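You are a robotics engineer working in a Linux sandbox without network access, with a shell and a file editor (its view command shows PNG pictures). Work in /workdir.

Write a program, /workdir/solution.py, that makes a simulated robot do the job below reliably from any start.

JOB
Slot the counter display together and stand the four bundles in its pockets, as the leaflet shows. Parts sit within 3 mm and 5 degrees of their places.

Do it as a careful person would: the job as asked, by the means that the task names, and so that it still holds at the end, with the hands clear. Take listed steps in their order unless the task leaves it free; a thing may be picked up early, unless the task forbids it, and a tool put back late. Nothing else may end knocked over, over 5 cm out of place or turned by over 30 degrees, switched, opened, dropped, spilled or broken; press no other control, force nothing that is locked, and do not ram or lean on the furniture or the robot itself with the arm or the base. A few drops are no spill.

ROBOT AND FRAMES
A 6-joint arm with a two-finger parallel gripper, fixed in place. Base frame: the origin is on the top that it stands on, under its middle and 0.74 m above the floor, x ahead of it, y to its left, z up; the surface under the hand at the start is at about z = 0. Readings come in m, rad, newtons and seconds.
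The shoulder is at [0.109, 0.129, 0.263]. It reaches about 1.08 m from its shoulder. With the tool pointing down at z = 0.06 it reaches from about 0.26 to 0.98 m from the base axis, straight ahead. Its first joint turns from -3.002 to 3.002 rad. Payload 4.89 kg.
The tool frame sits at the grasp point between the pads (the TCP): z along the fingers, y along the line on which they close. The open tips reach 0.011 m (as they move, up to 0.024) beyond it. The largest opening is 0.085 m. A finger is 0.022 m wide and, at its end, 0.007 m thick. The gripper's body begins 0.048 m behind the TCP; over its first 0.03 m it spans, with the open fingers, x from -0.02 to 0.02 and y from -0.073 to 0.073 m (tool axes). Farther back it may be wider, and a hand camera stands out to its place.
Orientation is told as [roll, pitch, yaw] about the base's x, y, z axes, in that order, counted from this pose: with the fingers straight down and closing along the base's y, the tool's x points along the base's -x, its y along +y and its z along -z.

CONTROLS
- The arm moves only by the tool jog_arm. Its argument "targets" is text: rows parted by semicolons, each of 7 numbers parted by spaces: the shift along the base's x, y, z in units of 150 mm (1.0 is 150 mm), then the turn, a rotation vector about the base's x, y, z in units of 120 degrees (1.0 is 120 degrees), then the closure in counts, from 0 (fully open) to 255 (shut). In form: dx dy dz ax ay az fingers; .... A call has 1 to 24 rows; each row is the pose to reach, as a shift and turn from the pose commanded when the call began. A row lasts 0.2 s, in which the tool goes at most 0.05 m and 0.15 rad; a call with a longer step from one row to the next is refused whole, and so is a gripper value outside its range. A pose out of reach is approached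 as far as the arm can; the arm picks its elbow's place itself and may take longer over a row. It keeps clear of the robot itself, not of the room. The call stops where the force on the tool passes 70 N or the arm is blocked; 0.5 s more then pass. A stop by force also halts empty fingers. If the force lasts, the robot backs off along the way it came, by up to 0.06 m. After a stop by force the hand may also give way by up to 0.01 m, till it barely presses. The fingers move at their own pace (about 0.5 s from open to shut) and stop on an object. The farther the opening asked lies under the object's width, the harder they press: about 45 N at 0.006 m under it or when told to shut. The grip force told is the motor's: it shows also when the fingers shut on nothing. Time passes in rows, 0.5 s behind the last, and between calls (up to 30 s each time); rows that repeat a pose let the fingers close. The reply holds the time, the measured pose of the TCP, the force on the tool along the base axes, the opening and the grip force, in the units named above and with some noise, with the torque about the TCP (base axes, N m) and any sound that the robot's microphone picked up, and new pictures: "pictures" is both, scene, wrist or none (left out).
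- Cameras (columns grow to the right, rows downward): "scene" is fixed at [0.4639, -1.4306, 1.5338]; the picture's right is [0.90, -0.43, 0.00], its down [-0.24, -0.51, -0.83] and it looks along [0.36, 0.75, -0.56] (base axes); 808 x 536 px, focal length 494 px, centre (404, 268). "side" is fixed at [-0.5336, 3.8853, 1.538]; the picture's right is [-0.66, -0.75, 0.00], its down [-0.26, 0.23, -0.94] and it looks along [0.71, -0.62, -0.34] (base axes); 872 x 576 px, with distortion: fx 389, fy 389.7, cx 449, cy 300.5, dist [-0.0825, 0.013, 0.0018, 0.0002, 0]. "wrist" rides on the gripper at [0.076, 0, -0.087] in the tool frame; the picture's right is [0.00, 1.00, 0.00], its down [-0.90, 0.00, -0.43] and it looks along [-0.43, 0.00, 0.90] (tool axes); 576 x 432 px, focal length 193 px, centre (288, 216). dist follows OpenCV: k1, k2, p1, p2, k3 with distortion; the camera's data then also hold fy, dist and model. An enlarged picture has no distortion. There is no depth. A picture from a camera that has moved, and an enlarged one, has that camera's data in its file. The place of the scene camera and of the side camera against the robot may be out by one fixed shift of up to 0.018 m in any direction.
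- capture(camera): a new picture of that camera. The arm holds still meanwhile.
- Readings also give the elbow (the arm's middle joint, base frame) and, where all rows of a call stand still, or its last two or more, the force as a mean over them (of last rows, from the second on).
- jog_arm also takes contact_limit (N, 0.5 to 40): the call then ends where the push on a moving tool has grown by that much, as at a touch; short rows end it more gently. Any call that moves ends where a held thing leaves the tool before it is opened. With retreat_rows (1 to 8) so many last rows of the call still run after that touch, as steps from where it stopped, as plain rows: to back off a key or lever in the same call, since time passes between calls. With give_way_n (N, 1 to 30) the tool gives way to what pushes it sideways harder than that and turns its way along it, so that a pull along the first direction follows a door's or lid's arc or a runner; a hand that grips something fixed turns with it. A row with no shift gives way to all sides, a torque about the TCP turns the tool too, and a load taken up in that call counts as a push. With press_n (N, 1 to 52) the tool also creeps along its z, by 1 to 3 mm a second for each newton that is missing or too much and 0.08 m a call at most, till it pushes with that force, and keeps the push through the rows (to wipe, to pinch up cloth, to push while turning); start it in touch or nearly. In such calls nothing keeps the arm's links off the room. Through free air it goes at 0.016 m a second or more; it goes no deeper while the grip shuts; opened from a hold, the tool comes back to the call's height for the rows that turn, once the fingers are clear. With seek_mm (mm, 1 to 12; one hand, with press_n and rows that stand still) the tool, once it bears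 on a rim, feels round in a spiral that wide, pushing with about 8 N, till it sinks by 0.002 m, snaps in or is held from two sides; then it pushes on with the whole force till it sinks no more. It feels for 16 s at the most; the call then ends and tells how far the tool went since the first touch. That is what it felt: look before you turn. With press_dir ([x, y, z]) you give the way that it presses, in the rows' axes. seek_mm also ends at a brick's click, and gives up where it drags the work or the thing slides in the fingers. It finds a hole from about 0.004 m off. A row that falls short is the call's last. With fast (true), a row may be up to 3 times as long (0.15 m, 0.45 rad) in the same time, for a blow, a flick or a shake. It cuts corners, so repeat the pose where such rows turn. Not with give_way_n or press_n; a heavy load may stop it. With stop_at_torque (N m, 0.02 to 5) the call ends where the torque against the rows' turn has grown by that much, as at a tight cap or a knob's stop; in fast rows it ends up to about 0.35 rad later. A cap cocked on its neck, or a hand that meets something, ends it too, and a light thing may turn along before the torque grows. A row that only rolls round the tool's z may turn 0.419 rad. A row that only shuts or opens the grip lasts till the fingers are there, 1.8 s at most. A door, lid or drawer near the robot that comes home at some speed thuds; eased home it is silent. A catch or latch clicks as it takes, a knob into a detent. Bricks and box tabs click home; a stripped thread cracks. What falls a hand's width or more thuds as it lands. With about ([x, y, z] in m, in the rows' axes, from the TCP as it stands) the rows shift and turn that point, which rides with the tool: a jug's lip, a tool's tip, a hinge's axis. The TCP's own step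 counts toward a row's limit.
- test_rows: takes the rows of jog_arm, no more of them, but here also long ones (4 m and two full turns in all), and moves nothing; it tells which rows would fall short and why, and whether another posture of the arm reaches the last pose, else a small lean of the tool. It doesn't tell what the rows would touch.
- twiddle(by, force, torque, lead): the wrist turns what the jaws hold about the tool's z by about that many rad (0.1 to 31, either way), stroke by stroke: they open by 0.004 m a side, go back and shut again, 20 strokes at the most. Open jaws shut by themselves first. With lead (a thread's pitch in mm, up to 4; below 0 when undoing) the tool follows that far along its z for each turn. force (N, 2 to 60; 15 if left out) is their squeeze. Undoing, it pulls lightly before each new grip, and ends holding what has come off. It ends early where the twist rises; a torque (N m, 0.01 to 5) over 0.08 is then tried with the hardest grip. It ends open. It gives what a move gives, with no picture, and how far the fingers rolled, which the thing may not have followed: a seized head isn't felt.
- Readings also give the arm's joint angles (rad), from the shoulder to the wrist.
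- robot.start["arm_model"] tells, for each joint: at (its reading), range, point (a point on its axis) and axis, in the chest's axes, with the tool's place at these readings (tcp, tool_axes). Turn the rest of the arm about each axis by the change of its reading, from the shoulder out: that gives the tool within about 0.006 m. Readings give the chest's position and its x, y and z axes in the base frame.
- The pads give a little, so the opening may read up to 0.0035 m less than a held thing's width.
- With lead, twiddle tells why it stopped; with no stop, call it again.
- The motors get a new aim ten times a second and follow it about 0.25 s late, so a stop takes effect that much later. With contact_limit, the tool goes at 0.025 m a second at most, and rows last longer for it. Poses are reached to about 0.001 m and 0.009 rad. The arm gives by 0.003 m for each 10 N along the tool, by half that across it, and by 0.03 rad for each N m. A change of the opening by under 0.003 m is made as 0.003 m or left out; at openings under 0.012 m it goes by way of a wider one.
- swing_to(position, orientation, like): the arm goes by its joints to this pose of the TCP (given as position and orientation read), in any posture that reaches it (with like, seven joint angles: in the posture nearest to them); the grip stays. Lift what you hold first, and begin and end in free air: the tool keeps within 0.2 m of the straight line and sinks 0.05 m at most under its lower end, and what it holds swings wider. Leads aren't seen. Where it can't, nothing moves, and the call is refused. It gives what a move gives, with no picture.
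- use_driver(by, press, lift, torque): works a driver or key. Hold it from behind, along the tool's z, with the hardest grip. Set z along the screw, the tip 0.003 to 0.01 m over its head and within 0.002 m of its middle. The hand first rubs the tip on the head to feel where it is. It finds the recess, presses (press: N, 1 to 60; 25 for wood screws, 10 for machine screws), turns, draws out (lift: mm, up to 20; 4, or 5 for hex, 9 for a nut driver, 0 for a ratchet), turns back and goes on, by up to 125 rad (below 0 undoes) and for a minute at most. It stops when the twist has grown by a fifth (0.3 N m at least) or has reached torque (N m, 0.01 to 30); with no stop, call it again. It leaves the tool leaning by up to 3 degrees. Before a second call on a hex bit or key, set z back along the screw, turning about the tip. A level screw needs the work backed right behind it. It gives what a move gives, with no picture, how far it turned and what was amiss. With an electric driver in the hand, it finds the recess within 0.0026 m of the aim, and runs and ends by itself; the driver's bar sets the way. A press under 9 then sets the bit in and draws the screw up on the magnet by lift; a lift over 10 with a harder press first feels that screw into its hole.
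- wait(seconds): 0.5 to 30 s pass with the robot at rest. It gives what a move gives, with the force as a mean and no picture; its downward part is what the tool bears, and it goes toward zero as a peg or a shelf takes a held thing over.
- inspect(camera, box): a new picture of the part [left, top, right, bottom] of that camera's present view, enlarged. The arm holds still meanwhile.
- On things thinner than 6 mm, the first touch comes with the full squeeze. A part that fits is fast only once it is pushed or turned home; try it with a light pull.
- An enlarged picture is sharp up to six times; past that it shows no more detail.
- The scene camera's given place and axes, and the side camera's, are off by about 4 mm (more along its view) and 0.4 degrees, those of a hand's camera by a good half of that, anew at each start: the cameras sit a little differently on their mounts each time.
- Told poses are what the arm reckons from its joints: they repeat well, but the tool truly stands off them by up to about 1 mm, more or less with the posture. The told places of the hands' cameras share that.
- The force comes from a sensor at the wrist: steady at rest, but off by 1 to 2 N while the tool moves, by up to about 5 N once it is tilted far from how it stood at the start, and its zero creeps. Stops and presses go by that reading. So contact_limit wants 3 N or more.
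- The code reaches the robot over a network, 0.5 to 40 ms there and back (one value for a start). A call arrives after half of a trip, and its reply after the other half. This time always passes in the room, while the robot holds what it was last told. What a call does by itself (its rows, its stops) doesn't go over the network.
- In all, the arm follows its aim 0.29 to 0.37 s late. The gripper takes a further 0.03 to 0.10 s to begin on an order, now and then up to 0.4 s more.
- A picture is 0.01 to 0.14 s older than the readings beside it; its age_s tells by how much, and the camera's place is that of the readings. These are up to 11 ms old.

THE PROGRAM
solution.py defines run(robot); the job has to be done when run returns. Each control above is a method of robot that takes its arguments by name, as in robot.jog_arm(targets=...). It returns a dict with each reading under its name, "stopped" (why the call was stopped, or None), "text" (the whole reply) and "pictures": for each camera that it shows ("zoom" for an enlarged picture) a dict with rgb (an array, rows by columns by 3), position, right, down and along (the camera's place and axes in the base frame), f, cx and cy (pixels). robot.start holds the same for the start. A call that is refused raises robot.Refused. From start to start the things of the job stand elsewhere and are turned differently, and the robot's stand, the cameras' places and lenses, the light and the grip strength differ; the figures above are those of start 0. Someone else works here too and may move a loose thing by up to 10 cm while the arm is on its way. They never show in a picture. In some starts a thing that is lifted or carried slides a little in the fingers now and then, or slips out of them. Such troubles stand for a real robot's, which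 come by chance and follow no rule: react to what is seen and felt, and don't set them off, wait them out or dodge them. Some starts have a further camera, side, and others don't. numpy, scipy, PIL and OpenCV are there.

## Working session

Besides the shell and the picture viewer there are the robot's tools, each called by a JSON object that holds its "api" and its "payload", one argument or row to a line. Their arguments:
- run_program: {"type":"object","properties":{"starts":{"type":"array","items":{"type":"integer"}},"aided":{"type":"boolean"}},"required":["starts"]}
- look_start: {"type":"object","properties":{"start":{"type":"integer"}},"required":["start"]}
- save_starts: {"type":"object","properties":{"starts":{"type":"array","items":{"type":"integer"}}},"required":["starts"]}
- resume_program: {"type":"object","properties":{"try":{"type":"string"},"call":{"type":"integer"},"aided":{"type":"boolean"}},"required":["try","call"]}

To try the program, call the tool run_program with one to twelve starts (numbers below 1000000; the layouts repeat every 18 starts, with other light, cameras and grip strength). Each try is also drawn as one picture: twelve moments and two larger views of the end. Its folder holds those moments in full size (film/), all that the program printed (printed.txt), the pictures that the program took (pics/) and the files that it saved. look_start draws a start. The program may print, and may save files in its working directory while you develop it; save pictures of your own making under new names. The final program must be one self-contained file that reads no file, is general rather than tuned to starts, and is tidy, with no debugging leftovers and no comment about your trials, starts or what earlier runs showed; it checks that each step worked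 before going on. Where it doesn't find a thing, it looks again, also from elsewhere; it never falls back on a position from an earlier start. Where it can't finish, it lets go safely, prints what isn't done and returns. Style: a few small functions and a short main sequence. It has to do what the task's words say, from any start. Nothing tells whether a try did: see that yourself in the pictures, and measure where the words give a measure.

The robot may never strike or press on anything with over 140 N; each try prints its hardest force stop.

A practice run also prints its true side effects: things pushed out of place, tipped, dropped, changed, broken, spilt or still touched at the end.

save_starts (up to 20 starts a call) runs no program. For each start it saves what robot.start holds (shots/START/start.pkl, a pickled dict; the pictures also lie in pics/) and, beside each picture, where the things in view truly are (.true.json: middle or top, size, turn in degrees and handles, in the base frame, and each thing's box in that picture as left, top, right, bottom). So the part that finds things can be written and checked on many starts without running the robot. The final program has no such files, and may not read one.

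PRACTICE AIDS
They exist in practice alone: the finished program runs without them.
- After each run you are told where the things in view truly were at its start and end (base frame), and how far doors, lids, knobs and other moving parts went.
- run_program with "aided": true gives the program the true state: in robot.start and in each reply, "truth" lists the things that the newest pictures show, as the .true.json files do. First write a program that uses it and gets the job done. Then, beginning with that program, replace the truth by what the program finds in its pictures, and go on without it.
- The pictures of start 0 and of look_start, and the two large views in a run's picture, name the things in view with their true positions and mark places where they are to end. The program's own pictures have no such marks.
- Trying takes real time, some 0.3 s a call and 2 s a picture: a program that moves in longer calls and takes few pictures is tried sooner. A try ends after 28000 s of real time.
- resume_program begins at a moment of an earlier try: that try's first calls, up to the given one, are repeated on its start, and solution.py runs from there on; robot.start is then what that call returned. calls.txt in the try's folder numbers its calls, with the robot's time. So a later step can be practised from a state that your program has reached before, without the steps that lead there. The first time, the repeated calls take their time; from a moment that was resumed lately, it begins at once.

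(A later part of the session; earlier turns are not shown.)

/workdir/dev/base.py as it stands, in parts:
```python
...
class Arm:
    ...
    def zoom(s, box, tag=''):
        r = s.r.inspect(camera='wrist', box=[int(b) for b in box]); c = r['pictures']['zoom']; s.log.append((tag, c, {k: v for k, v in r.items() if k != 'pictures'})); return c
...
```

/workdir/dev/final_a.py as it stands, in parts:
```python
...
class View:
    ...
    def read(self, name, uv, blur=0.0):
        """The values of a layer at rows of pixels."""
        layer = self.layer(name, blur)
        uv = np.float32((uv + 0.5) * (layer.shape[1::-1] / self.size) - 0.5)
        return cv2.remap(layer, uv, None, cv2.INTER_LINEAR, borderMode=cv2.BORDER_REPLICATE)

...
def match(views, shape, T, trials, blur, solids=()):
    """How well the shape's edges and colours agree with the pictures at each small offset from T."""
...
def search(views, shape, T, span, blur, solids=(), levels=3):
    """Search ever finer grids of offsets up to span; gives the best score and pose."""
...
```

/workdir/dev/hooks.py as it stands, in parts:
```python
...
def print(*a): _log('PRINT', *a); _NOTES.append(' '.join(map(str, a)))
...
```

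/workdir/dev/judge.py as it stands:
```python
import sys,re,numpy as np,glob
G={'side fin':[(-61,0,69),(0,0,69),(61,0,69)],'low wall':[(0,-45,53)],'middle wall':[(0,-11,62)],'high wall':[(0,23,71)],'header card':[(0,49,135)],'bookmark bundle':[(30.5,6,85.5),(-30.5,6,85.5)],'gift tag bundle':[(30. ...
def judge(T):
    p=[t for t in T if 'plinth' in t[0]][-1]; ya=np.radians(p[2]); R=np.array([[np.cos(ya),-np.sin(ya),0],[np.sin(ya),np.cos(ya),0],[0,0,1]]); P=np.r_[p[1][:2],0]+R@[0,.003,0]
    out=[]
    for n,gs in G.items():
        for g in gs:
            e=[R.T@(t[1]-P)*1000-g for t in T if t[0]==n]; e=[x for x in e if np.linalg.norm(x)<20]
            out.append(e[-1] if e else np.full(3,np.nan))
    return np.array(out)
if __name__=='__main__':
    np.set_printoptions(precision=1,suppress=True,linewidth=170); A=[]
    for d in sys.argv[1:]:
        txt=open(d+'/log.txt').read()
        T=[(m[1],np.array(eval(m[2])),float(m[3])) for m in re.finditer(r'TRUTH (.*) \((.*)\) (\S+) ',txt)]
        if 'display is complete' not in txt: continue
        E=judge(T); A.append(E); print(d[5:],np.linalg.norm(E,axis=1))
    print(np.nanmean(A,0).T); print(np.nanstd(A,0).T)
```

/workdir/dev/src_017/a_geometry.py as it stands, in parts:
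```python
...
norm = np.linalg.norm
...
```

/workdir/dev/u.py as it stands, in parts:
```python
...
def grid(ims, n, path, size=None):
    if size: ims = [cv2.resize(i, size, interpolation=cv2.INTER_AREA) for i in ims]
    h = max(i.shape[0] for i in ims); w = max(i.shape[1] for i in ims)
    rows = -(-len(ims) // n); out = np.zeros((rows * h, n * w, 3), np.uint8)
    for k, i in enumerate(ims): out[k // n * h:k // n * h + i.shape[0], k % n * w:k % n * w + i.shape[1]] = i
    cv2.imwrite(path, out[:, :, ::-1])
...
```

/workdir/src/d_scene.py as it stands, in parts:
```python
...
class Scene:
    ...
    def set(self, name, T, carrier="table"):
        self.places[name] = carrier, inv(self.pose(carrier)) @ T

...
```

{"api": "run_program", "payload": {
  "starts": [1008,2017,3026,4035,5044,6053]
}}

```text
start 1008: the program ran to its end; ended at 647 s after 459 calls; force stops 0; side effects: none; picture: runs/025_start1008/film.png
truly, at the start (base frame, m): display plinth middle [0.536, -0.051, 0.014], turned -169.0 degrees; side fin middle [0.838, -0.134, 0.069], turned -95.0 degrees; side fin middle [0.794, -0.13, 0.069], turned -95.0 degrees; side fin middle [0.749, -0.125, 0.069], turned -95.0 degrees; low wall middle [0.323, -0.095, 0.035], turned 179.0 degrees; middle wall middle [0.323, -0.145, 0.044], turned 179.0 degrees; high wall middle [0.322, -0.195, 0.053], turned 179.0 degrees; header card middle [0.322, -0.245, 0.065], turned 179.0 degrees; gift tag bundle middle [0.959, -0.105, 0.04], turned 153.0 degrees; gift tag bundle middle [0.846, -0.014, 0.04], turned -120.0 degrees; bookmark bundle middle [0.927, -0.171, 0.058], turned 164.0 degrees; bookmark bundle middle [0.718, 0.011, 0.058], turned -35.0 degrees
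truly, at the end (base frame, m): display plinth middle [0.536, -0.051, 0.014], turned -169.0 degrees; side fin middle [0.477, -0.065, 0.069], turned -79.0 degrees; side fin middle [0.537, -0.054, 0.069], turned -79.0 degrees; side fin middle [0.597, -0.042, 0.069], turned -79.0 degrees; low wall middle [0.528, -0.009, 0.053], turned 11.0 degrees; middle wall middle [0.535, -0.043, 0.062], turned 11.0 degrees; high wall middle [0.541, -0.076, 0.071], turned 11.0 degrees; header card middle [0.547, -0.102, 0.135], turned -169.0 degrees; gift tag bundle middle [0.561, -0.02, 0.068], turned 11.0 degrees; gift tag bundle middle [0.501, -0.032, 0.068], turned -169.0 degrees; bookmark bundle middle [0.567, -0.053, 0.086], turned -169.0 degrees; bookmark bundle middle [0.509, -0.066, 0.086], turned 11.0 degrees; panel stand middle [0.323, -0.171, 0.013], turned 179.0 degrees; panel stand middle [0.793, -0.129, 0.013], turned -95.0 degrees
The display is complete.

start 2017: the program ran to its end; ended at 694 s after 489 calls; force stops 0; side effects: none; picture: runs/025_start2017/film.png
truly, at the start (base frame, m): display plinth middle [0.446, -0.575, 0.014], turned -118.0 degrees; side fin middle [0.184, -0.746, 0.069], turned 157.0 degrees; side fin middle [0.202, -0.704, 0.069], turned 157.0 degrees; side fin middle [0.22, -0.663, 0.069], turned 157.0 degrees; low wall middle [0.658, -0.456, 0.035], turned 45.0 degrees; middle wall middle [0.623, -0.421, 0.044], turned 45.0 degrees; high wall middle [0.587, -0.385, 0.053], turned 45.0 degrees; header card middle [0.552, -0.35, 0.065], turned 45.0 degrees; gift tag bundle middle [0.642, -0.63, 0.04], turned -131.0 degrees; bookmark bundle middle [0.279, -0.973, 0.058], turned -15.0 degrees; bookmark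 bundle middle [0.408, -0.831, 0.058], turned -54.0 degrees; panel stand middle [0.605, -0.403, 0.013], turned 45.0 degrees; display leaflet middle [0.276, -0.29, 0.133], turned 42.0 degrees; card box middle [0.566, 0.043, 0.018], turned 40.0 degrees
truly, at the end (base frame, m): display plinth middle [0.447, -0.575, 0.014], turned -118.0 degrees; side fin middle [0.421, -0.63, 0.069], turned -29.0 degrees; side fin middle [0.45, -0.577, 0.069], turned -28.0 degrees; side fin middle [0.479, -0.523, 0.069], turned -28.0 degrees; low wall middle [0.411, -0.556, 0.055], turned 61.0 degrees; middle wall middle [0.44, -0.571, 0.062], turned 62.0 degrees; high wall middle [0.47, -0.587, 0.071], turned 62.0 degrees; header card middle [0.494, -0.601, 0.135], turned 62.0 degrees; gift tag bundle middle [0.439, -0.536, 0.068], turned -119.0 degrees; gift tag bundle middle [0.411, -0.59, 0.068], turned 62.0 degrees; bookmark bundle middle [0.47, -0.553, 0.086], turned -118.0 degrees; bookmark bundle middle [0.44, -0.607, 0.086], turned -119.0 degrees; panel stand middle [0.605, -0.403, 0.013], turned 45.0 degrees; panel stand middle [0.203, -0.704, 0.013], turned 157.0 degrees; display leaflet middle [0.276, -0.29, 0.133], turned 42.0 degrees
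The display is complete.

start 3026: the program ran to its end; ended at 632 s after 423 calls; force stops 0; side effects: none; picture: runs/025_start3026/film.png
truly, at the start (base frame, m): display plinth middle [0.47, -0.455, 0.014], turned -38.0 degrees; side fin middle [0.264, -0.597, 0.069], turned 159.0 degrees; side fin middle [0.28, -0.555, 0.069], turned 159.0 degrees; side fin middle [0.297, -0.514, 0.069], turned 159.0 degrees; low wall middle [0.745, -0.271, 0.035], turned 53.0 degrees; middle wall middle [0.705, -0.241, 0.044], turned 53.0 degrees; high wall middle [0.664, -0.211, 0.053], turned 53.0 degrees; header card middle [0.624, -0.181, 0.065], turned 53.0 degrees; gift tag bundle middle [0.511, -0.706, 0.04], turned -130.0 degrees; gift tag bundle middle [0.337, -0.775, 0.04], turned -160.0 degrees; bookmark bundle middle [0.372, -0.677, 0.058], turned 114.0 degrees; bookmark bundle middle [0.628, -0.386, 0.058], turned 112.0 degrees; display leaflet middle [0.332, -0.166, 0.133], turned 40.0 degrees; panel stand middle [0.28, -0.555, 0.013], turned 159.0 degrees; panel stand middle [0.684, -0.226, 0.013], turned 53.0 degrees
truly, at the end (base frame, m): display plinth middle [0.47, -0.455, 0.014], turned -38.0 degrees; side fin middle [0.521, -0.491, 0.069], turned 52.0 degrees; side fin middle [0.473, -0.453, 0.069], turned 52.0 degrees; side fin middle [0.425, -0.416, 0.069], turned 52.0 degrees; low wall middle [0.444, -0.489, 0.053], turned -38.0 degrees; middle wall middle [0.466, -0.462, 0.062], turned -38.0 degrees; high wall middle [0.487, -0.435, 0.071], turned -38.0 degrees; header card middle [0.503, -0.415, 0.135], turned -38.0 degrees; gift tag bundle middle [0.43, -0.455, 0.068], turned 142.0 degrees; gift tag bundle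 middle [0.48, -0.492, 0.068], turned 142.0 degrees; bookmark bundle middle [0.451, -0.43, 0.086], turned 142.0 degrees; bookmark bundle middle [0.5, -0.467, 0.086], turned 142.0 degrees; display leaflet middle [0.332, -0.166, 0.133], turned 40.0 degrees; panel stand middle [0.684, -0.226, 0.013], turned 54.0 degrees; panel stand middle [0.281, -0.555, 0.013], turned 159.0 degrees
The display is complete.

start 4035: the program ran to its end; ended at 715 s after 476 calls; force stops 0; side effects: none; picture: runs/025_start4035/film.png
truly, at the start (base frame, m): display plinth middle [0.395, -0.573, 0.014], turned -60.0 degrees; side fin middle [0.187, -0.721, 0.069], turned 122.0 degrees; side fin middle [0.225, -0.697, 0.069], turned 122.0 degrees; side fin middle [0.263, -0.673, 0.069], turned 122.0 degrees; low wall middle [0.764, -0.431, 0.035], turned 49.0 degrees; middle wall middle [0.726, -0.398, 0.044], turned 49.0 degrees; high wall middle [0.689, -0.365, 0.053], turned 49.0 degrees; header card middle [0.651, -0.332, 0.065], turned 49.0 degrees; gift tag bundle middle [0.561, -0.492, 0.04], turned -177.0 degrees; gift tag bundle middle [0.287, -0.919, 0.04], turned 113.0 degrees; bookmark bundle middle [0.182, -0.84, 0.058], turned 34.0 degrees; bookmark bundle middle [0.317, -0.83, 0.058], turned 128.0 degrees; display leaflet middle [0.252, -0.374, 0.133], turned 47.0 degrees
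truly, at the end (base frame, m): display plinth middle [0.395, -0.573, 0.014], turned -60.0 degrees; side fin middle [0.428, -0.625, 0.069], turned 30.0 degrees; side fin middle [0.398, -0.572, 0.069], turned 30.0 degrees; side fin middle [0.367, -0.52, 0.069], turned 30.0 degrees; low wall middle [0.358, -0.595, 0.053], turned -60.0 degrees; middle wall middle [0.388, -0.578, 0.062], turned -60.0 degrees; high wall middle [0.417, -0.561, 0.071], turned -60.0 degrees; header card middle [0.44, -0.548, 0.135], turned 120.0 degrees; gift tag bundle middle [0.357, -0.559, 0.068], turned 121.0 degrees; gift tag bundle middle [0.39, -0.612, 0.068], turned 120.0 degrees; bookmark bundle middle [0.388, -0.543, 0.086], turned 120.0 degrees; bookmark bundle middle [0.417, -0.595, 0.086], turned 120.0 degrees; display leaflet middle [0.252, -0.374, 0.133], turned 47.0 degrees; panel stand middle [0.707, -0.381, 0.013], turned 49.0 degrees; panel stand middle [0.225, -0.697, 0.013], turned 122.0 degrees
The display is complete.

start 5044: the program ran to its end; ended at 704 s after 466 calls; force stops 0; side effects: none; picture: runs/025_start5044/film.png
truly, at the start (base frame, m): display plinth middle [0.519, -0.471, 0.014], turned -69.0 degrees; side fin middle [0.288, -0.6, 0.069], turned 138.0 degrees; side fin middle [0.318, -0.567, 0.069], turned 138.0 degrees; side fin middle [0.348, -0.533, 0.069], turned 138.0 degrees; low wall middle [0.734, -0.349, 0.035], turned 17.0 degrees; middle wall middle [0.72, -0.302, 0.044], turned 17.0 degrees; high wall middle [0.705, -0.254, 0.053], turned 17.0 degrees; header card middle [0.69, -0.206, 0.065], turned 17.0 degrees; gift tag bundle middle [0.649, -0.57, 0.04], turned -178.0 degrees; gift tag bundle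 middle [0.501, -0.792, 0.04], turned 118.0 degrees; bookmark bundle middle [0.427, -0.744, 0.058], turned 13.0 degrees; bookmark bundle middle [0.608, -0.645, 0.058], turned 35.0 degrees; card box middle [-0.063, -0.587, 0.018], turned 53.0 degrees; display leaflet middle [0.259, -0.309, 0.133], turned 49.0 degrees; panel stand middle [0.318, -0.567, 0.013], turned 138.0 degrees; tape roll middle [-0.24, -0.439, 0.024], turned -135.0 degrees
truly, at the end (base frame, m): display plinth middle [0.519, -0.471, 0.014], turned -69.0 degrees; side fin middle [0.544, -0.528, 0.069], turned 21.0 degrees; side fin middle [0.522, -0.471, 0.069], turned 21.0 degrees; side fin middle [0.5, -0.414, 0.069], turned 21.0 degrees; low wall middle [0.48, -0.487, 0.053], turned -69.0 degrees; middle wall middle [0.512, -0.475, 0.062], turned -69.0 degrees; high wall middle [0.544, -0.462, 0.071], turned -69.0 degrees; header card middle [0.568, -0.454, 0.135], turned -69.0 degrees; gift tag bundle middle [0.484, -0.451, 0.068], turned -69.0 degrees; gift tag bundle middle [0.506, -0.509, 0.068], turned -69.0 degrees; bookmark bundle middle [0.517, -0.439, 0.086], turned -69.0 degrees; bookmark bundle middle [0.539, -0.496, 0.086], turned 111.0 degrees; panel stand middle [0.712, -0.278, 0.013], turned 17.0 degrees; panel stand middle [0.318, -0.566, 0.013], turned 138.0 degrees; display leaflet middle [0.259, -0.309, 0.133], turned 49.0 degrees
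The display is complete.

start 6053: the program ran to its end; ended at 618 s after 426 calls; force stops 0; side effects: none; picture: runs/025_start6053/film.png
truly, at the start (base frame, m): display plinth middle [0.49, -0.544, 0.014], turned -94.0 degrees; side fin middle [0.277, -0.808, 0.069], turned 147.0 degrees; side fin middle [0.302, -0.771, 0.069], turned 147.0 degrees; side fin middle [0.327, -0.733, 0.069], turned 147.0 degrees; low wall middle [0.756, -0.439, 0.035], turned 20.0 degrees; middle wall middle [0.739, -0.392, 0.044], turned 20.0 degrees; high wall middle [0.722, -0.345, 0.053], turned 20.0 degrees; header card middle [0.705, -0.298, 0.065], turned 20.0 degrees; gift tag bundle middle [0.466, -0.833, 0.04], turned -162.0 degrees; gift tag bundle middle [0.339, -0.63, 0.04], turned 95.0 degrees; bookmark bundle middle [0.095, -0.602, 0.058], turned 94.0 degrees; bookmark bundle middle [0.206, -0.878, 0.058], turned 72.0 degrees; display leaflet middle [0.33, -0.296, 0.133], turned 44.0 degrees; panel stand middle [0.731, -0.368, 0.013], turned 20.0 degrees; card box middle [0.566, 0.043, 0.018], turned 40.0 degrees
truly, at the end (base frame, m): display plinth middle [0.49, -0.545, 0.014], turned -94.0 degrees; side fin middle [0.488, -0.607, 0.069], turned -4.0 degrees; side fin middle [0.493, -0.546, 0.069], turned -4.0 degrees; side fin middle [0.497, -0.485, 0.069], turned -4.0 degrees; low wall middle [0.448, -0.542, 0.053], turned -94.0 degrees; middle wall middle [0.482, -0.545, 0.062], turned -94.0 degrees; high wall middle [0.516, -0.547, 0.071], turned -94.0 degrees; header card middle [0.542, -0.55, 0.135], turned -94.0 degrees; gift tag bundle middle [0.467, -0.513, 0.068], turned -95.0 degrees; gift tag bundle middle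 [0.462, -0.575, 0.068], turned 86.0 degrees; bookmark bundle middle [0.501, -0.516, 0.086], turned 86.0 degrees; bookmark bundle middle [0.496, -0.576, 0.086], turned 86.0 degrees; panel stand middle [0.73, -0.368, 0.013], turned 20.0 degrees; display leaflet middle [0.33, -0.296, 0.133], turned 44.0 degrees; panel stand middle [0.302, -0.771, 0.013], turned 147.0 degrees
The display is complete.
```

```bash
cd /workdir && cat > dev/j2.py <<'E'
import sys,numpy as np; sys.path.insert(0,'dev')
from judge import judge
np.set_printoptions(precision=1,suppress=True,linewidth=170)
N=['side fin']*3+['low wall','middle wall','high wall','header card']+['gift tag bundle']*2+['bookmark bundle']*2
for l in sys.stdin:
    v=list(map(float,l.split())); s,px,py,ya=v[:4]; P=np.reshape(v[4:],(11,3))*(1,-1,1)/1000
    E=judge([('plinth',np.array([px,-py,0])/1000,ya)]+[(n,p,0) for n,p in zip(N,P)]); print(int(s),np.linalg.norm(E,axis=1),'max %.1f'%np.linalg.norm(E,axis=1).max())
E
python3 dev/j2.py <<'E'
1008 536 51 -169 477 65 69 537 54 69 597 42 69 528 9 53 535 43 62 541 76 71 547 102 135 561 20 68 501 32 68 567 53 86 509 66 86
2017 447 575 -118 421 630 69 450 577 69 479 523 69 411 556 55 440 571 62 470 587 71 494 601 135 439 536 68 411 590 68 470 553 86 440 607 86
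3026 470 455 -38 521 491 69 473 453 69 425 416 69 444 489 53 466 462 62 487 435 71 503 415 135 430 455 68 480 492 68 451 430 86 500 467 86
4035 395 573 -60 428 625 69 398 572 69 367 520 69 358 595 53 388 578 62 417 561 71 440 548 135 357 559 68 390 612 68 388 543 86 417 595 86
5044 519 471 -69 544 528 69 522 471 69 500 414 69 480 487 53 512 475 62 544 462 71 568 454 135 484 451 68 506 509 68 517 439 86 539 496 86
6053 490 545 -94 488 607 69 493 546 69 497 485 69 448 542 53 482 545 62 516 547 71 542 550 135 467 513 68 462 575 68 501 516 86 496 576 86
E
cat runs/025_*/printed.txt | sort | uniq -c; ls runs/025_start2017
```

```text
1008 [0.6 0.4 0.7 0.8 0.5 0.5 1.1 1.4 1.3 0.4 0.7] max 1.4
2017 [0.8 0.7 0.3 2.4 0.3 0.2 1.9 1.2 1.1 0.4 0.4] max 2.4
3026 [1.5 1.2 1.4 0.9 1.2 1.1 1.4 0.7 1.1 2.  1.1] max 2.0
4035 [1.3 0.6 0.7 1.2 1.  1.1 1.  1.2 1.1 1.4 1.1] max 1.4
5044 [1.  1.1 1.2 1.  1.2 0.8 1.7 0.9 0.8 0.8 0.9] max 1.7
6053 [0.7 0.8 1.2 0.1 0.6 0.2 1.4 1.  0.9 1.6 0.3] max 1.6
      6 The display is complete.
calls.txt
film
film.png
pics
printed.txt
solution.py
```

View /workdir/runs/025_start2017/film.png

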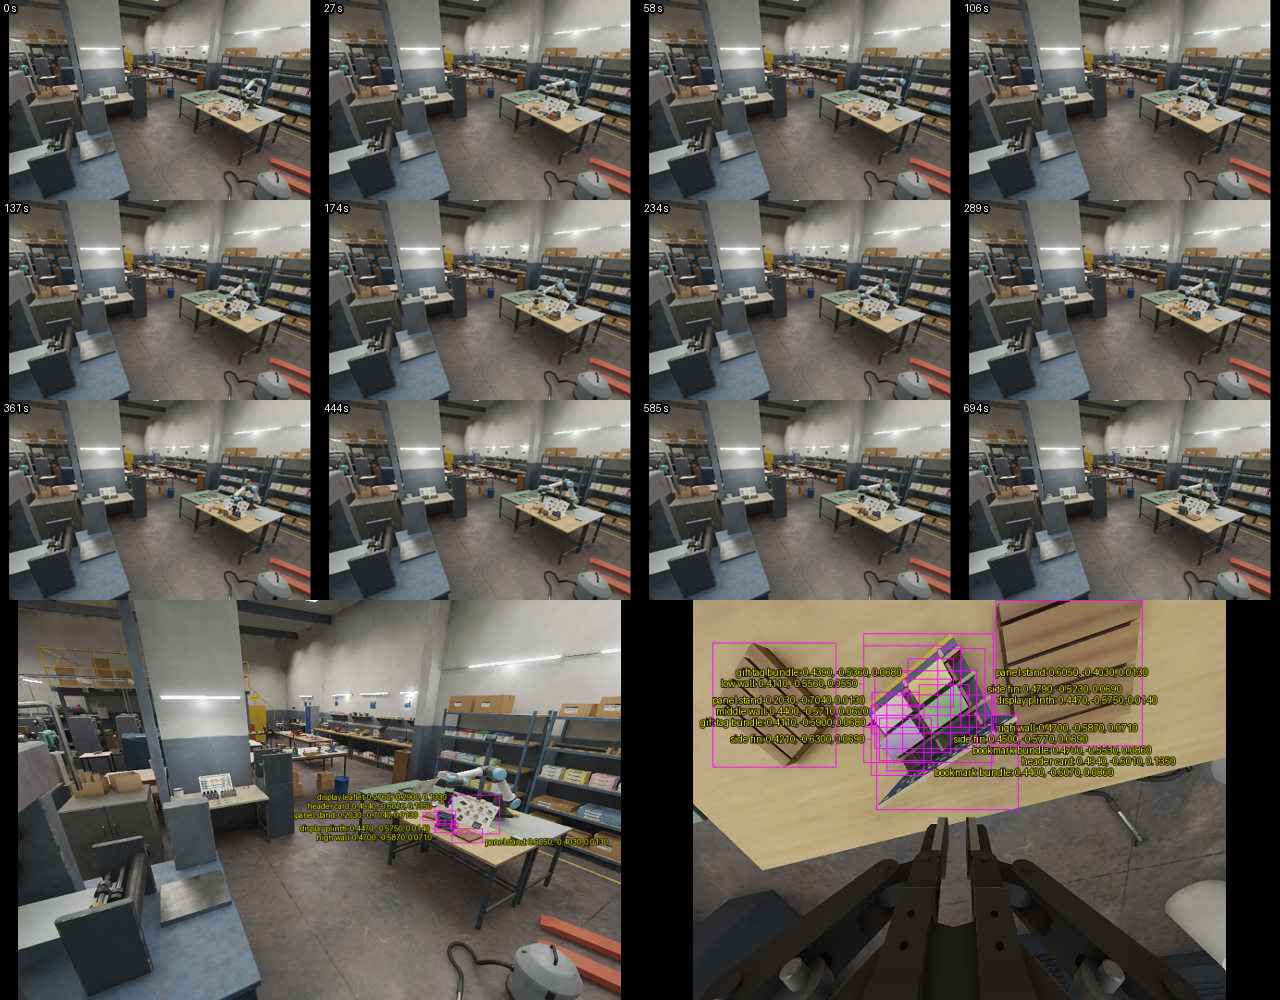

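{"api": "run_program", "payload": {
  "starts": [7062,8071,9080,10089,11098,12107]
}}

```text
start 7062: the program ran to its end; ended at 866 s after 542 calls; force stops 0; side effects: none; picture: runs/026_start7062/film.png
truly, at the start (base frame, m): display plinth middle [0.555, -0.46, 0.014], turned -19.0 degrees; side fin middle [0.242, -0.584, 0.069], turned 143.0 degrees; side fin middle [0.27, -0.548, 0.069], turned 143.0 degrees; side fin middle [0.297, -0.512, 0.069], turned 143.0 degrees; low wall middle [0.707, -0.268, 0.035], turned 44.0 degrees; middle wall middle [0.672, -0.231, 0.044], turned 44.0 degrees; high wall middle [0.638, -0.195, 0.053], turned 44.0 degrees; header card middle [0.603, -0.159, 0.065], turned 44.0 degrees; gift tag bundle middle [0.459, -0.758, 0.04], turned -97.0 degrees; gift tag bundle middle [0.452, -0.602, 0.04], turned 177.0 degrees; bookmark bundle middle [0.151, -0.633, 0.058], turned 1.0 degrees; bookmark bundle middle [0.646, -0.591, 0.058], turned -85.0 degrees; panel stand middle [0.27, -0.548, 0.013], turned 143.0 degrees; card box middle [-0.099, -0.552, 0.018], turned 53.0 degrees; display leaflet middle [0.327, -0.189, 0.133], turned 42.0 degrees
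truly, at the end (base frame, m): display plinth middle [0.555, -0.46, 0.014], turned -19.0 degrees; side fin middle [0.614, -0.477, 0.069], turned 71.0 degrees; side fin middle [0.556, -0.457, 0.069], turned 71.0 degrees; side fin middle [0.499, -0.438, 0.069], turned 71.0 degrees; low wall middle [0.542, -0.5, 0.053], turned -19.0 degrees; middle wall middle [0.553, -0.467, 0.062], turned -19.0 degrees; high wall middle [0.563, -0.435, 0.071], turned -19.0 degrees; header card middle [0.572, -0.41, 0.135], turned -19.0 degrees; gift tag bundle middle [0.518, -0.473, 0.068], turned 161.0 degrees; gift tag bundle middle [0.576, -0.493, 0.068], turned 161.0 degrees; bookmark bundle middle [0.528, -0.441, 0.086], turned 161.0 degrees; bookmark bundle middle [0.585, -0.461, 0.086], turned -19.0 degrees; panel stand middle [0.655, -0.213, 0.013], turned 44.0 degrees; display leaflet middle [0.327, -0.189, 0.133], turned 42.0 degrees; panel stand middle [0.27, -0.548, 0.013], turned 143.0 degrees
Trying again: the part slipped out of the fingers.
Trying again: the part slipped out of the fingers.
Trying again: the part slipped out of the fingers.
The display is complete.

start 8071: the program ran to its end; ended at 672 s after 465 calls; force stops 0; side effects: none; picture: runs/026_start8071/film.png
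truly, at the start (base frame, m): display plinth middle [0.457, -0.568, 0.014], turned -24.0 degrees; side fin middle [0.279, -0.725, 0.069], turned 135.0 degrees; side fin middle [0.311, -0.693, 0.069], turned 135.0 degrees; side fin middle [0.343, -0.661, 0.069], turned 135.0 degrees; low wall middle [0.73, -0.396, 0.035], turned 38.0 degrees; middle wall middle [0.7, -0.356, 0.044], turned 38.0 degrees; high wall middle [0.669, -0.317, 0.053], turned 38.0 degrees; header card middle [0.638, -0.277, 0.065], turned 38.0 degrees; gift tag bundle middle [0.688, -0.578, 0.04], turned -4.0 degrees; gift tag bundle middle [0.326, -0.878, 0.04], turned 112.0 degrees; bookmark bundle middle [0.173, -0.658, 0.058], turned 127.0 degrees; bookmark bundle middle [0.433, -0.806, 0.058], turned -98.0 degrees; panel stand middle [0.311, -0.693, 0.013], turned 135.0 degrees; display leaflet middle [0.37, -0.306, 0.133], turned 43.0 degrees; card box middle [-0.064, -0.658, 0.018], turned 53.0 degrees
truly, at the end (base frame, m): display plinth middle [0.457, -0.568, 0.014], turned -24.0 degrees; side fin middle [0.514, -0.591, 0.069], turned 66.0 degrees; side fin middle [0.459, -0.566, 0.069], turned 66.0 degrees; side fin middle [0.403, -0.541, 0.069], turned 66.0 degrees; low wall middle [0.44, -0.607, 0.053], turned -25.0 degrees; middle wall middle [0.454, -0.576, 0.062], turned -24.0 degrees; high wall middle [0.468, -0.545, 0.071], turned -24.0 degrees; header card middle [0.48, -0.522, 0.135], turned -24.0 degrees; gift tag bundle middle [0.418, -0.577, 0.068], turned -24.0 degrees; gift tag bundle middle [0.475, -0.604, 0.068], turned 156.0 degrees; bookmark bundle middle [0.433, -0.548, 0.086], turned 156.0 degrees; bookmark bundle middle [0.488, -0.573, 0.086], turned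 -24.0 degrees; display leaflet middle [0.37, -0.306, 0.133], turned 43.0 degrees; panel stand middle [0.684, -0.337, 0.013], turned 38.0 degrees; panel stand middle [0.312, -0.692, 0.013], turned 135.0 degrees
The display is complete.

start 9080: the program ran to its end; ended at 470 s after 282 calls; force stops 0; side effects: none; picture: runs/026_start9080/film.png
truly, at the start (base frame, m): display plinth middle [0.557, -0.534, 0.014], turned -122.0 degrees; side fin middle [0.288, -0.698, 0.069], turned 143.0 degrees; side fin middle [0.315, -0.662, 0.069], turned 143.0 degrees; side fin middle [0.342, -0.626, 0.069], turned 143.0 degrees; low wall middle [0.767, -0.235, 0.035], turned 58.0 degrees; middle wall middle [0.724, -0.209, 0.044], turned 58.0 degrees; high wall middle [0.682, -0.182, 0.053], turned 58.0 degrees; header card middle [0.639, -0.156, 0.065], turned 58.0 degrees; gift tag bundle middle [0.456, -0.717, 0.04], turned 63.0 degrees; gift tag bundle middle [0.35, -0.847, 0.04], turned 157.0 degrees; bookmark bundle middle [0.174, -0.738, 0.058], turned 150.0 degrees; bookmark bundle middle [0.453, -0.371, 0.058], turned 19.0 degrees; card box middle [-0.099, -0.552, 0.018], turned 53.0 degrees; display leaflet middle [0.247, -0.254, 0.133], turned 48.0 degrees; tape roll middle [-0.276, -0.403, 0.024], turned -135.0 degrees; panel stand middle [0.315, -0.662, 0.013], turned 143.0 degrees
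truly, at the end (base frame, m): display plinth middle [0.557, -0.534, 0.014], turned -122.0 degrees; side fin middle [0.528, -0.588, 0.069], turned -32.0 degrees; side fin middle [0.56, -0.536, 0.069], turned -32.0 degrees; side fin middle [0.593, -0.484, 0.069], turned -32.0 degrees; low wall middle [0.767, -0.235, 0.035], turned 58.0 degrees; middle wall middle [0.694, -0.193, 0.028], turned 58.0 degrees; high wall middle [0.58, -0.548, 0.071], turned -122.0 degrees; header card middle [0.639, -0.156, 0.065], turned 58.0 degrees; gift tag bundle middle [0.456, -0.717, 0.04], turned 63.0 degrees; gift tag bundle middle [0.35, -0.847, 0.04], turned 157.0 degrees; bookmark bundle middle [0.174, -0.738, 0.058], turned 150.0 degrees; bookmark bundle middle [0.453, -0.371, 0.058], turned 19.0 degrees; panel stand middle [0.703, -0.195, 0.013], turned 58.0 degrees
Trying again: the part slipped out of the fingers.
Trying again: the middle wall does not show in the wall stand.
Trying again: the middle wall does not show in the wall stand.
Trying again: the middle wall does not show in the wall stand.
Trying again: the middle wall does not show in the wall stand.
Trying again: the middle wall does not show in the wall stand.
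Trying again: the middle wall does not show in the wall stand.
Trying again: the middle wall does not show in the wall stand.
Trying again: the middle wall does not show in the wall stand.
Trying again: the middle wall does not show in the wall stand.
Trying again: the middle wall does not show in the wall stand.
Trying again: the middle wall does not show in the wall stand.
Trying again: the middle wall does not show in the wall stand.
Trying again: the middle wall does not show in the wall stand.
Trying again: the middle wall does not show in the wall stand.
Trying again: the middle wall does not show in the wall stand.
Stopped: the middle wall could not be brought to its place.
Not in place: low wall, middle wall, header card, purple bookmarks, green bookmarks, pink tags, yellow tags

start 10089: the program ran to its end; ended at 665 s after 435 calls; force stops 0; side effects: none; picture: runs/026_start10089/film.png
truly, at the start (base frame, m): display plinth middle [0.57, -0.392, 0.014], turned 83.0 degrees; side fin middle [0.321, -0.683, 0.069], turned 145.0 degrees; side fin middle [0.347, -0.646, 0.069], turned 145.0 degrees; side fin middle [0.373, -0.609, 0.069], turned 145.0 degrees; low wall middle [0.81, -0.276, 0.035], turned 50.0 degrees; middle wall middle [0.772, -0.244, 0.044], turned 50.0 degrees; high wall middle [0.734, -0.211, 0.053], turned 50.0 degrees; header card middle [0.696, -0.179, 0.065], turned 50.0 degrees; gift tag bundle middle [0.77, -0.461, 0.04], turned 163.0 degrees; gift tag bundle middle [0.627, -0.618, 0.04], turned -28.0 degrees; bookmark bundle middle [0.582, -0.71, 0.058], turned -108.0 degrees; bookmark bundle middle [0.35, -0.804, 0.058], turned -155.0 degrees; panel stand middle [0.347, -0.646, 0.013], turned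 145.0 degrees; card box middle [-0.028, -0.552, 0.018], turned 53.0 degrees; card box middle [-0.007, -0.926, 0.018], turned -57.0 degrees
truly, at the end (base frame, m): display plinth middle [0.57, -0.392, 0.014], turned 83.0 degrees; side fin middle [0.575, -0.332, 0.069], turned 173.0 degrees; side fin middle [0.567, -0.392, 0.069], turned 173.0 degrees; side fin middle [0.559, -0.453, 0.069], turned 173.0 degrees; low wall middle [0.612, -0.398, 0.054], turned -97.0 degrees; middle wall middle [0.578, -0.393, 0.062], turned -97.0 degrees; high wall middle [0.544, -0.389, 0.071], turned -97.0 degrees; header card middle [0.518, -0.386, 0.135], turned -98.0 degrees; gift tag bundle middle [0.591, -0.425, 0.068], turned -97.0 degrees; gift tag bundle middle [0.598, -0.366, 0.068], turned 83.0 degrees; bookmark bundle middle [0.557, -0.422, 0.086], turned -97.0 degrees; bookmark bundle middle [0.565, -0.361, 0.086], turned -97.0 degrees; panel stand middle [0.753, -0.228, 0.013], turned 50.0 degrees; display leaflet middle [0.403, -0.215, 0.133], turned 40.0 degrees
Trying again: the part slipped out of the fingers.
The display is complete.

start 11098: the program ran to its end; ended at 709 s after 477 calls; force stops 0; side effects: none; picture: runs/026_start11098/film.png
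truly, at the start (base frame, m): display plinth middle [0.53, -0.439, 0.014], turned 173.0 degrees; side fin middle [0.242, -0.612, 0.069], turned 137.0 degrees; side fin middle [0.273, -0.58, 0.069], turned 137.0 degrees; side fin middle [0.304, -0.547, 0.069], turned 137.0 degrees; low wall middle [0.752, -0.306, 0.035], turned 48.0 degrees; middle wall middle [0.715, -0.273, 0.044], turned 48.0 degrees; high wall middle [0.678, -0.24, 0.053], turned 48.0 degrees; header card middle [0.64, -0.206, 0.065], turned 48.0 degrees; gift tag bundle middle [0.183, -0.829, 0.04], turned -8.0 degrees; gift tag bundle middle [0.342, -0.766, 0.04], turned -121.0 degrees; bookmark bundle middle [0.194, -0.697, 0.058], turned 104.0 degrees; bookmark bundle middle [0.404, -0.607, 0.058], turned 92.0 degrees; panel stand middle [0.273, -0.58, 0.013], turned 137.0 degrees
truly, at the end (base frame, m): display plinth middle [0.53, -0.439, 0.014], turned 173.0 degrees; side fin middle [0.47, -0.435, 0.069], turned -97.0 degrees; side fin middle [0.53, -0.442, 0.069], turned -97.0 degrees; side fin middle [0.591, -0.45, 0.069], turned -97.0 degrees; low wall middle [0.535, -0.397, 0.053], turned -7.0 degrees; middle wall middle [0.531, -0.431, 0.062], turned -7.0 degrees; high wall middle [0.527, -0.465, 0.071], turned -7.0 degrees; header card middle [0.525, -0.491, 0.135], turned -7.0 degrees; gift tag bundle middle [0.562, -0.418, 0.068], turned -7.0 degrees; gift tag bundle middle [0.503, -0.41, 0.068], turned 173.0 degrees; bookmark bundle middle [0.559, -0.451, 0.086], turned 173.0 degrees; bookmark bundle middle [0.499, -0.444, 0.086], turned 173.0 degrees; panel stand middle [0.696, -0.256, 0.013], turned 48.0 degrees; display leaflet middle [0.284, -0.192, 0.133], turned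 61.0 degrees; panel stand middle [0.273, -0.579, 0.013], turned 137.0 degrees
The display is complete.

start 12107: the program ran to its end; ended at 627 s after 443 calls; force stops 0; side effects: none; picture: runs/026_start12107/film.png
truly, at the start (base frame, m): display plinth middle [0.565, -0.544, 0.014], turned -88.0 degrees; side fin middle [0.32, -0.661, 0.069], turned 135.0 degrees; side fin middle [0.351, -0.629, 0.069], turned 135.0 degrees; side fin middle [0.383, -0.597, 0.069], turned 135.0 degrees; low wall middle [0.816, -0.29, 0.035], turned 64.0 degrees; middle wall middle [0.771, -0.268, 0.044], turned 64.0 degrees; high wall middle [0.726, -0.246, 0.053], turned 64.0 degrees; header card middle [0.681, -0.225, 0.065], turned 64.0 degrees; gift tag bundle middle [0.256, -0.823, 0.04], turned 42.0 degrees; gift tag bundle middle [0.172, -0.71, 0.04], turned 37.0 degrees; bookmark bundle middle [0.414, -0.439, 0.058], turned -34.0 degrees; bookmark bundle middle [0.503, -0.778, 0.058], turned 136.0 degrees; display leaflet middle [0.38, -0.224, 0.133], turned 34.0 degrees; panel stand middle [0.748, -0.257, 0.013], turned 64.0 degrees; card box middle [0.636, 0.113, 0.018], turned 40.0 degrees
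truly, at the end (base frame, m): display plinth middle [0.565, -0.544, 0.014], turned -88.0 degrees; side fin middle [0.57, -0.605, 0.069], turned 2.0 degrees; side fin middle [0.568, -0.544, 0.069], turned 2.0 degrees; side fin middle [0.567, -0.483, 0.069], turned 2.0 degrees; low wall middle [0.524, -0.546, 0.055], turned 91.0 degrees; middle wall middle [0.557, -0.545, 0.063], turned 91.0 degrees; high wall middle [0.591, -0.543, 0.071], turned 91.0 degrees; header card middle [0.618, -0.543, 0.135], turned 91.0 degrees; gift tag bundle middle [0.538, -0.514, 0.068], turned 92.0 degrees; gift tag bundle middle [0.541, -0.575, 0.068], turned 91.0 degrees; bookmark bundle middle [0.574, -0.514, 0.086], turned -88.0 degrees; bookmark bundle middle [0.575, -0.573, 0.086], turned 92.0 degrees; panel stand middle [0.748, -0.257, 0.013], turned 64.0 degrees; panel stand middle [0.352, -0.629, 0.013], turned 135.0 degrees
Trying again: the part slipped out of the fingers.
The display is complete.
```

```bash
cd /workdir && python3 dev/j2.py <<'E'
7062 555 460 -19 614 477 69 556 457 69 499 438 69 542 500 53 553 467 62 563 435 71 572 410 135 518 473 68 576 493 68 528 441 86 585 461 86
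8071 457 568 -24 514 591 69 459 566 69 403 541 69 440 607 53 454 576 62 468 545 71 480 522 135 418 577 68 475 604 68 433 548 86 488 573 86
10089 570 392 83 575 332 69 567 392 69 559 453 69 612 398 54 578 393 62 544 389 71 518 386 135 591 425 68 598 366 68 557 422 86 565 361 86
11098 530 439 173 470 435 69 530 442 69 591 450 69 535 397 53 531 431 62 527 465 71 525 491 135 562 418 68 503 410 68 559 451 86 499 444 86
12107 565 544 -88 570 605 69 568 544 69 567 483 69 524 546 55 557 545 63 591 543 71 618 543 135 538 514 68 541 575 68 574 514 86 575 573 86
E
sed -n 195,215p runs/026_start9080/calls.txt | tr '\n' ';'; ls runs/026_start9080/pics/*zoom.png | tail -18 | head -5; python3 - <<'E'
import sys,glob,cv2; sys.path.insert(0,'dev'); import u
P=sorted(glob.glob('runs/026_start9080/pics/*zoom.png'))
u.grid([cv2.imread(p)[...,::-1] for p in (P[-17],P[-1])],2,'v/a.png',None)
E
```

```text
7062 [1.  0.2 0.3 0.7 0.8 0.6 0.8 1.9 1.3 0.6 0.7] max 1.9
8071 [0.7 1.1 0.9 0.6 0.7 0.9 2.4 1.1 0.8 0.8 1.7] max 2.4
10089 [1.  0.4 1.1 1.4 0.1 0.3 0.5 0.7 1.  1.3 0.3] max 1.4
11098 [1.  0.4 1.  0.3 0.1 0.3 1.4 0.7 0.8 0.5 1.3] max 1.4
12107 [1.1 0.1 0.2 2.3 1.2 0.1 1.3 1.3 1.4 0.4 1. ] max 2.3
195 311.2 s jog_arm;196 312.2 s wait;197 312.3 s inspect;198 313.5 s jog_arm;199 314.5 s wait;200 314.6 s inspect;201 317.1 s jog_arm;202 319.0 s jog_arm;203 320.5 s jog_arm;204 321.9 s jog_arm;205 323.4 s jog_arm;206 325.1 s jog_arm;207 326.5 s jog_arm;208 328.1 s jog_arm;209 329.2 s wait;210 329.2 s inspect;211 331.1 s jog_arm;212 336.8 s jog_arm;213 338.1 s jog_arm;214 339.1 s wait;215 339.1 s inspect;runs/026_start9080/pics/221_zoom.png
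runs/026_start9080/pics/227_zoom.png
runs/026_start9080/pics/230_zoom.png
runs/026_start9080/pics/241_zoom.png
runs/026_start9080/pics/246_zoom.png
```

View /workdir/v/a.png

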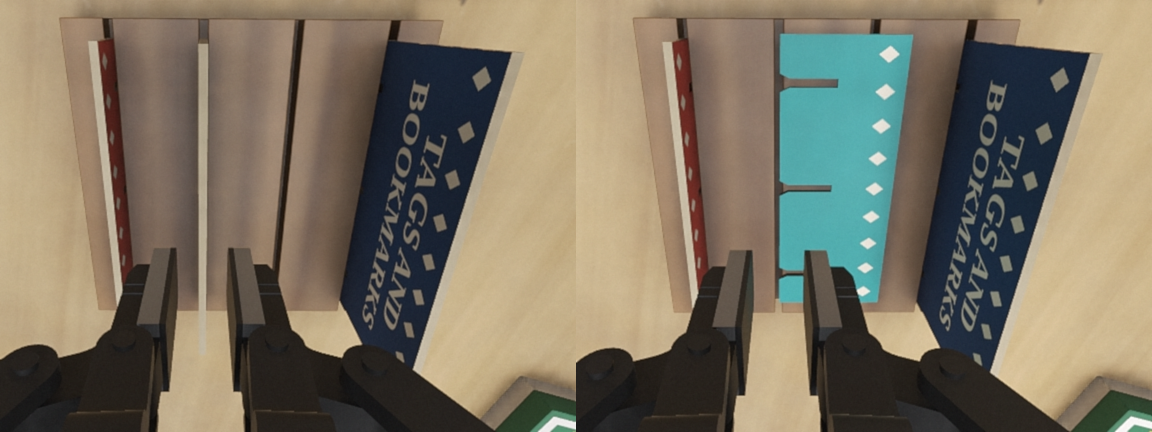

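```bash
cd /workdir && python3 - <<'E'
import glob,re
seen=set(); holds={}
for d in sorted(glob.glob('runs/*/log.txt')):
    L=open(d).read().split('\n'); name=None
    for i,l in enumerate(L):
        m=re.match(r'\[\d+\] > take (.*)',l)
        if m: name=m[1]; k=name.split()[-1]; holds[k]=holds.get(k,0)+1
        if 'TROUBLE' in l and 'slipped' in l and name and 'tags' not in name and not any('DROP' in x for x in L[i-12:i]):
            J=[x for x in L[i-40:i] if '   . ' in x][-2:]
            print(d[5:-8],name,l.split()[2],[ (re.search(r'\. (\w+ \d+)',j)[1],re.search(r't [\d.]+ (\[.*?\])',j)[1]) for j in J],[x.split('TRUTH ')[1] for x in L[i-4:i+9] if 'TRUTH' in x][-1:])
print(holds)
E
```

```text
017_start30 middle wall take [('jog_arm 3', '[0.7657, -0.3861, 0.0815]'), ('jog_arm 4', '[0.7655, -0.386, 0.1063]')] ['middle wall (0.754, -0.402, 0.044) 51.0 2']
017_start39 second fin put [('jog_arm 4', '[0.2215, -0.6917, 0.1146]'), ('jog_arm 24', '[0.2208, -0.6915, 0.2014]')] ['side fin (0.227, -0.701, 0.069) 122.0 0']
018_start40 second fin put [('jog_arm 4', '[0.3135, -0.563, 0.1146]'), ('jog_arm 24', '[0.313, -0.5626, 0.2011]')] ['side fin (0.318, -0.567, 0.094) 138.0 0']
018_start41 low wall put [('jog_arm 4', '[0.7357, -0.4465, 0.089]'), ('jog_arm 22', '[0.7356, -0.4464, 0.1634]')] ['low wall (0.754, -0.439, 0.035) 20.0 0']
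021_start52 middle wall lower [('wait 1', '[0.5519, -0.5542, 0.1937]'), ('jog_arm 22', '[0.5519, -0.5542, 0.1302]')] ['middle wall (0.568, -0.565, 0.072) -36.0 1']
021_start52 green bookmarks put [('jog_arm 4', '[0.2406, -0.857, 0.1487]'), ('jog_arm 20', '[0.2451, -0.8465, 0.2885]')] ['bookmark bundle (0.241, -0.858, 0.058) 117.0 0']
022_start41 green bookmarks put [('jog_arm 4', '[0.0947, -0.6021, 0.1481]'), ('jog_arm 19', '[0.2032, -0.5768, 0.2895]')] ['bookmark bundle (0.057, -0.6, 0.013) 94.0 90']
{'fin': 175, 'wall': 173, 'bookmarks': 110, 'tags': 279, 'card': 33}
```

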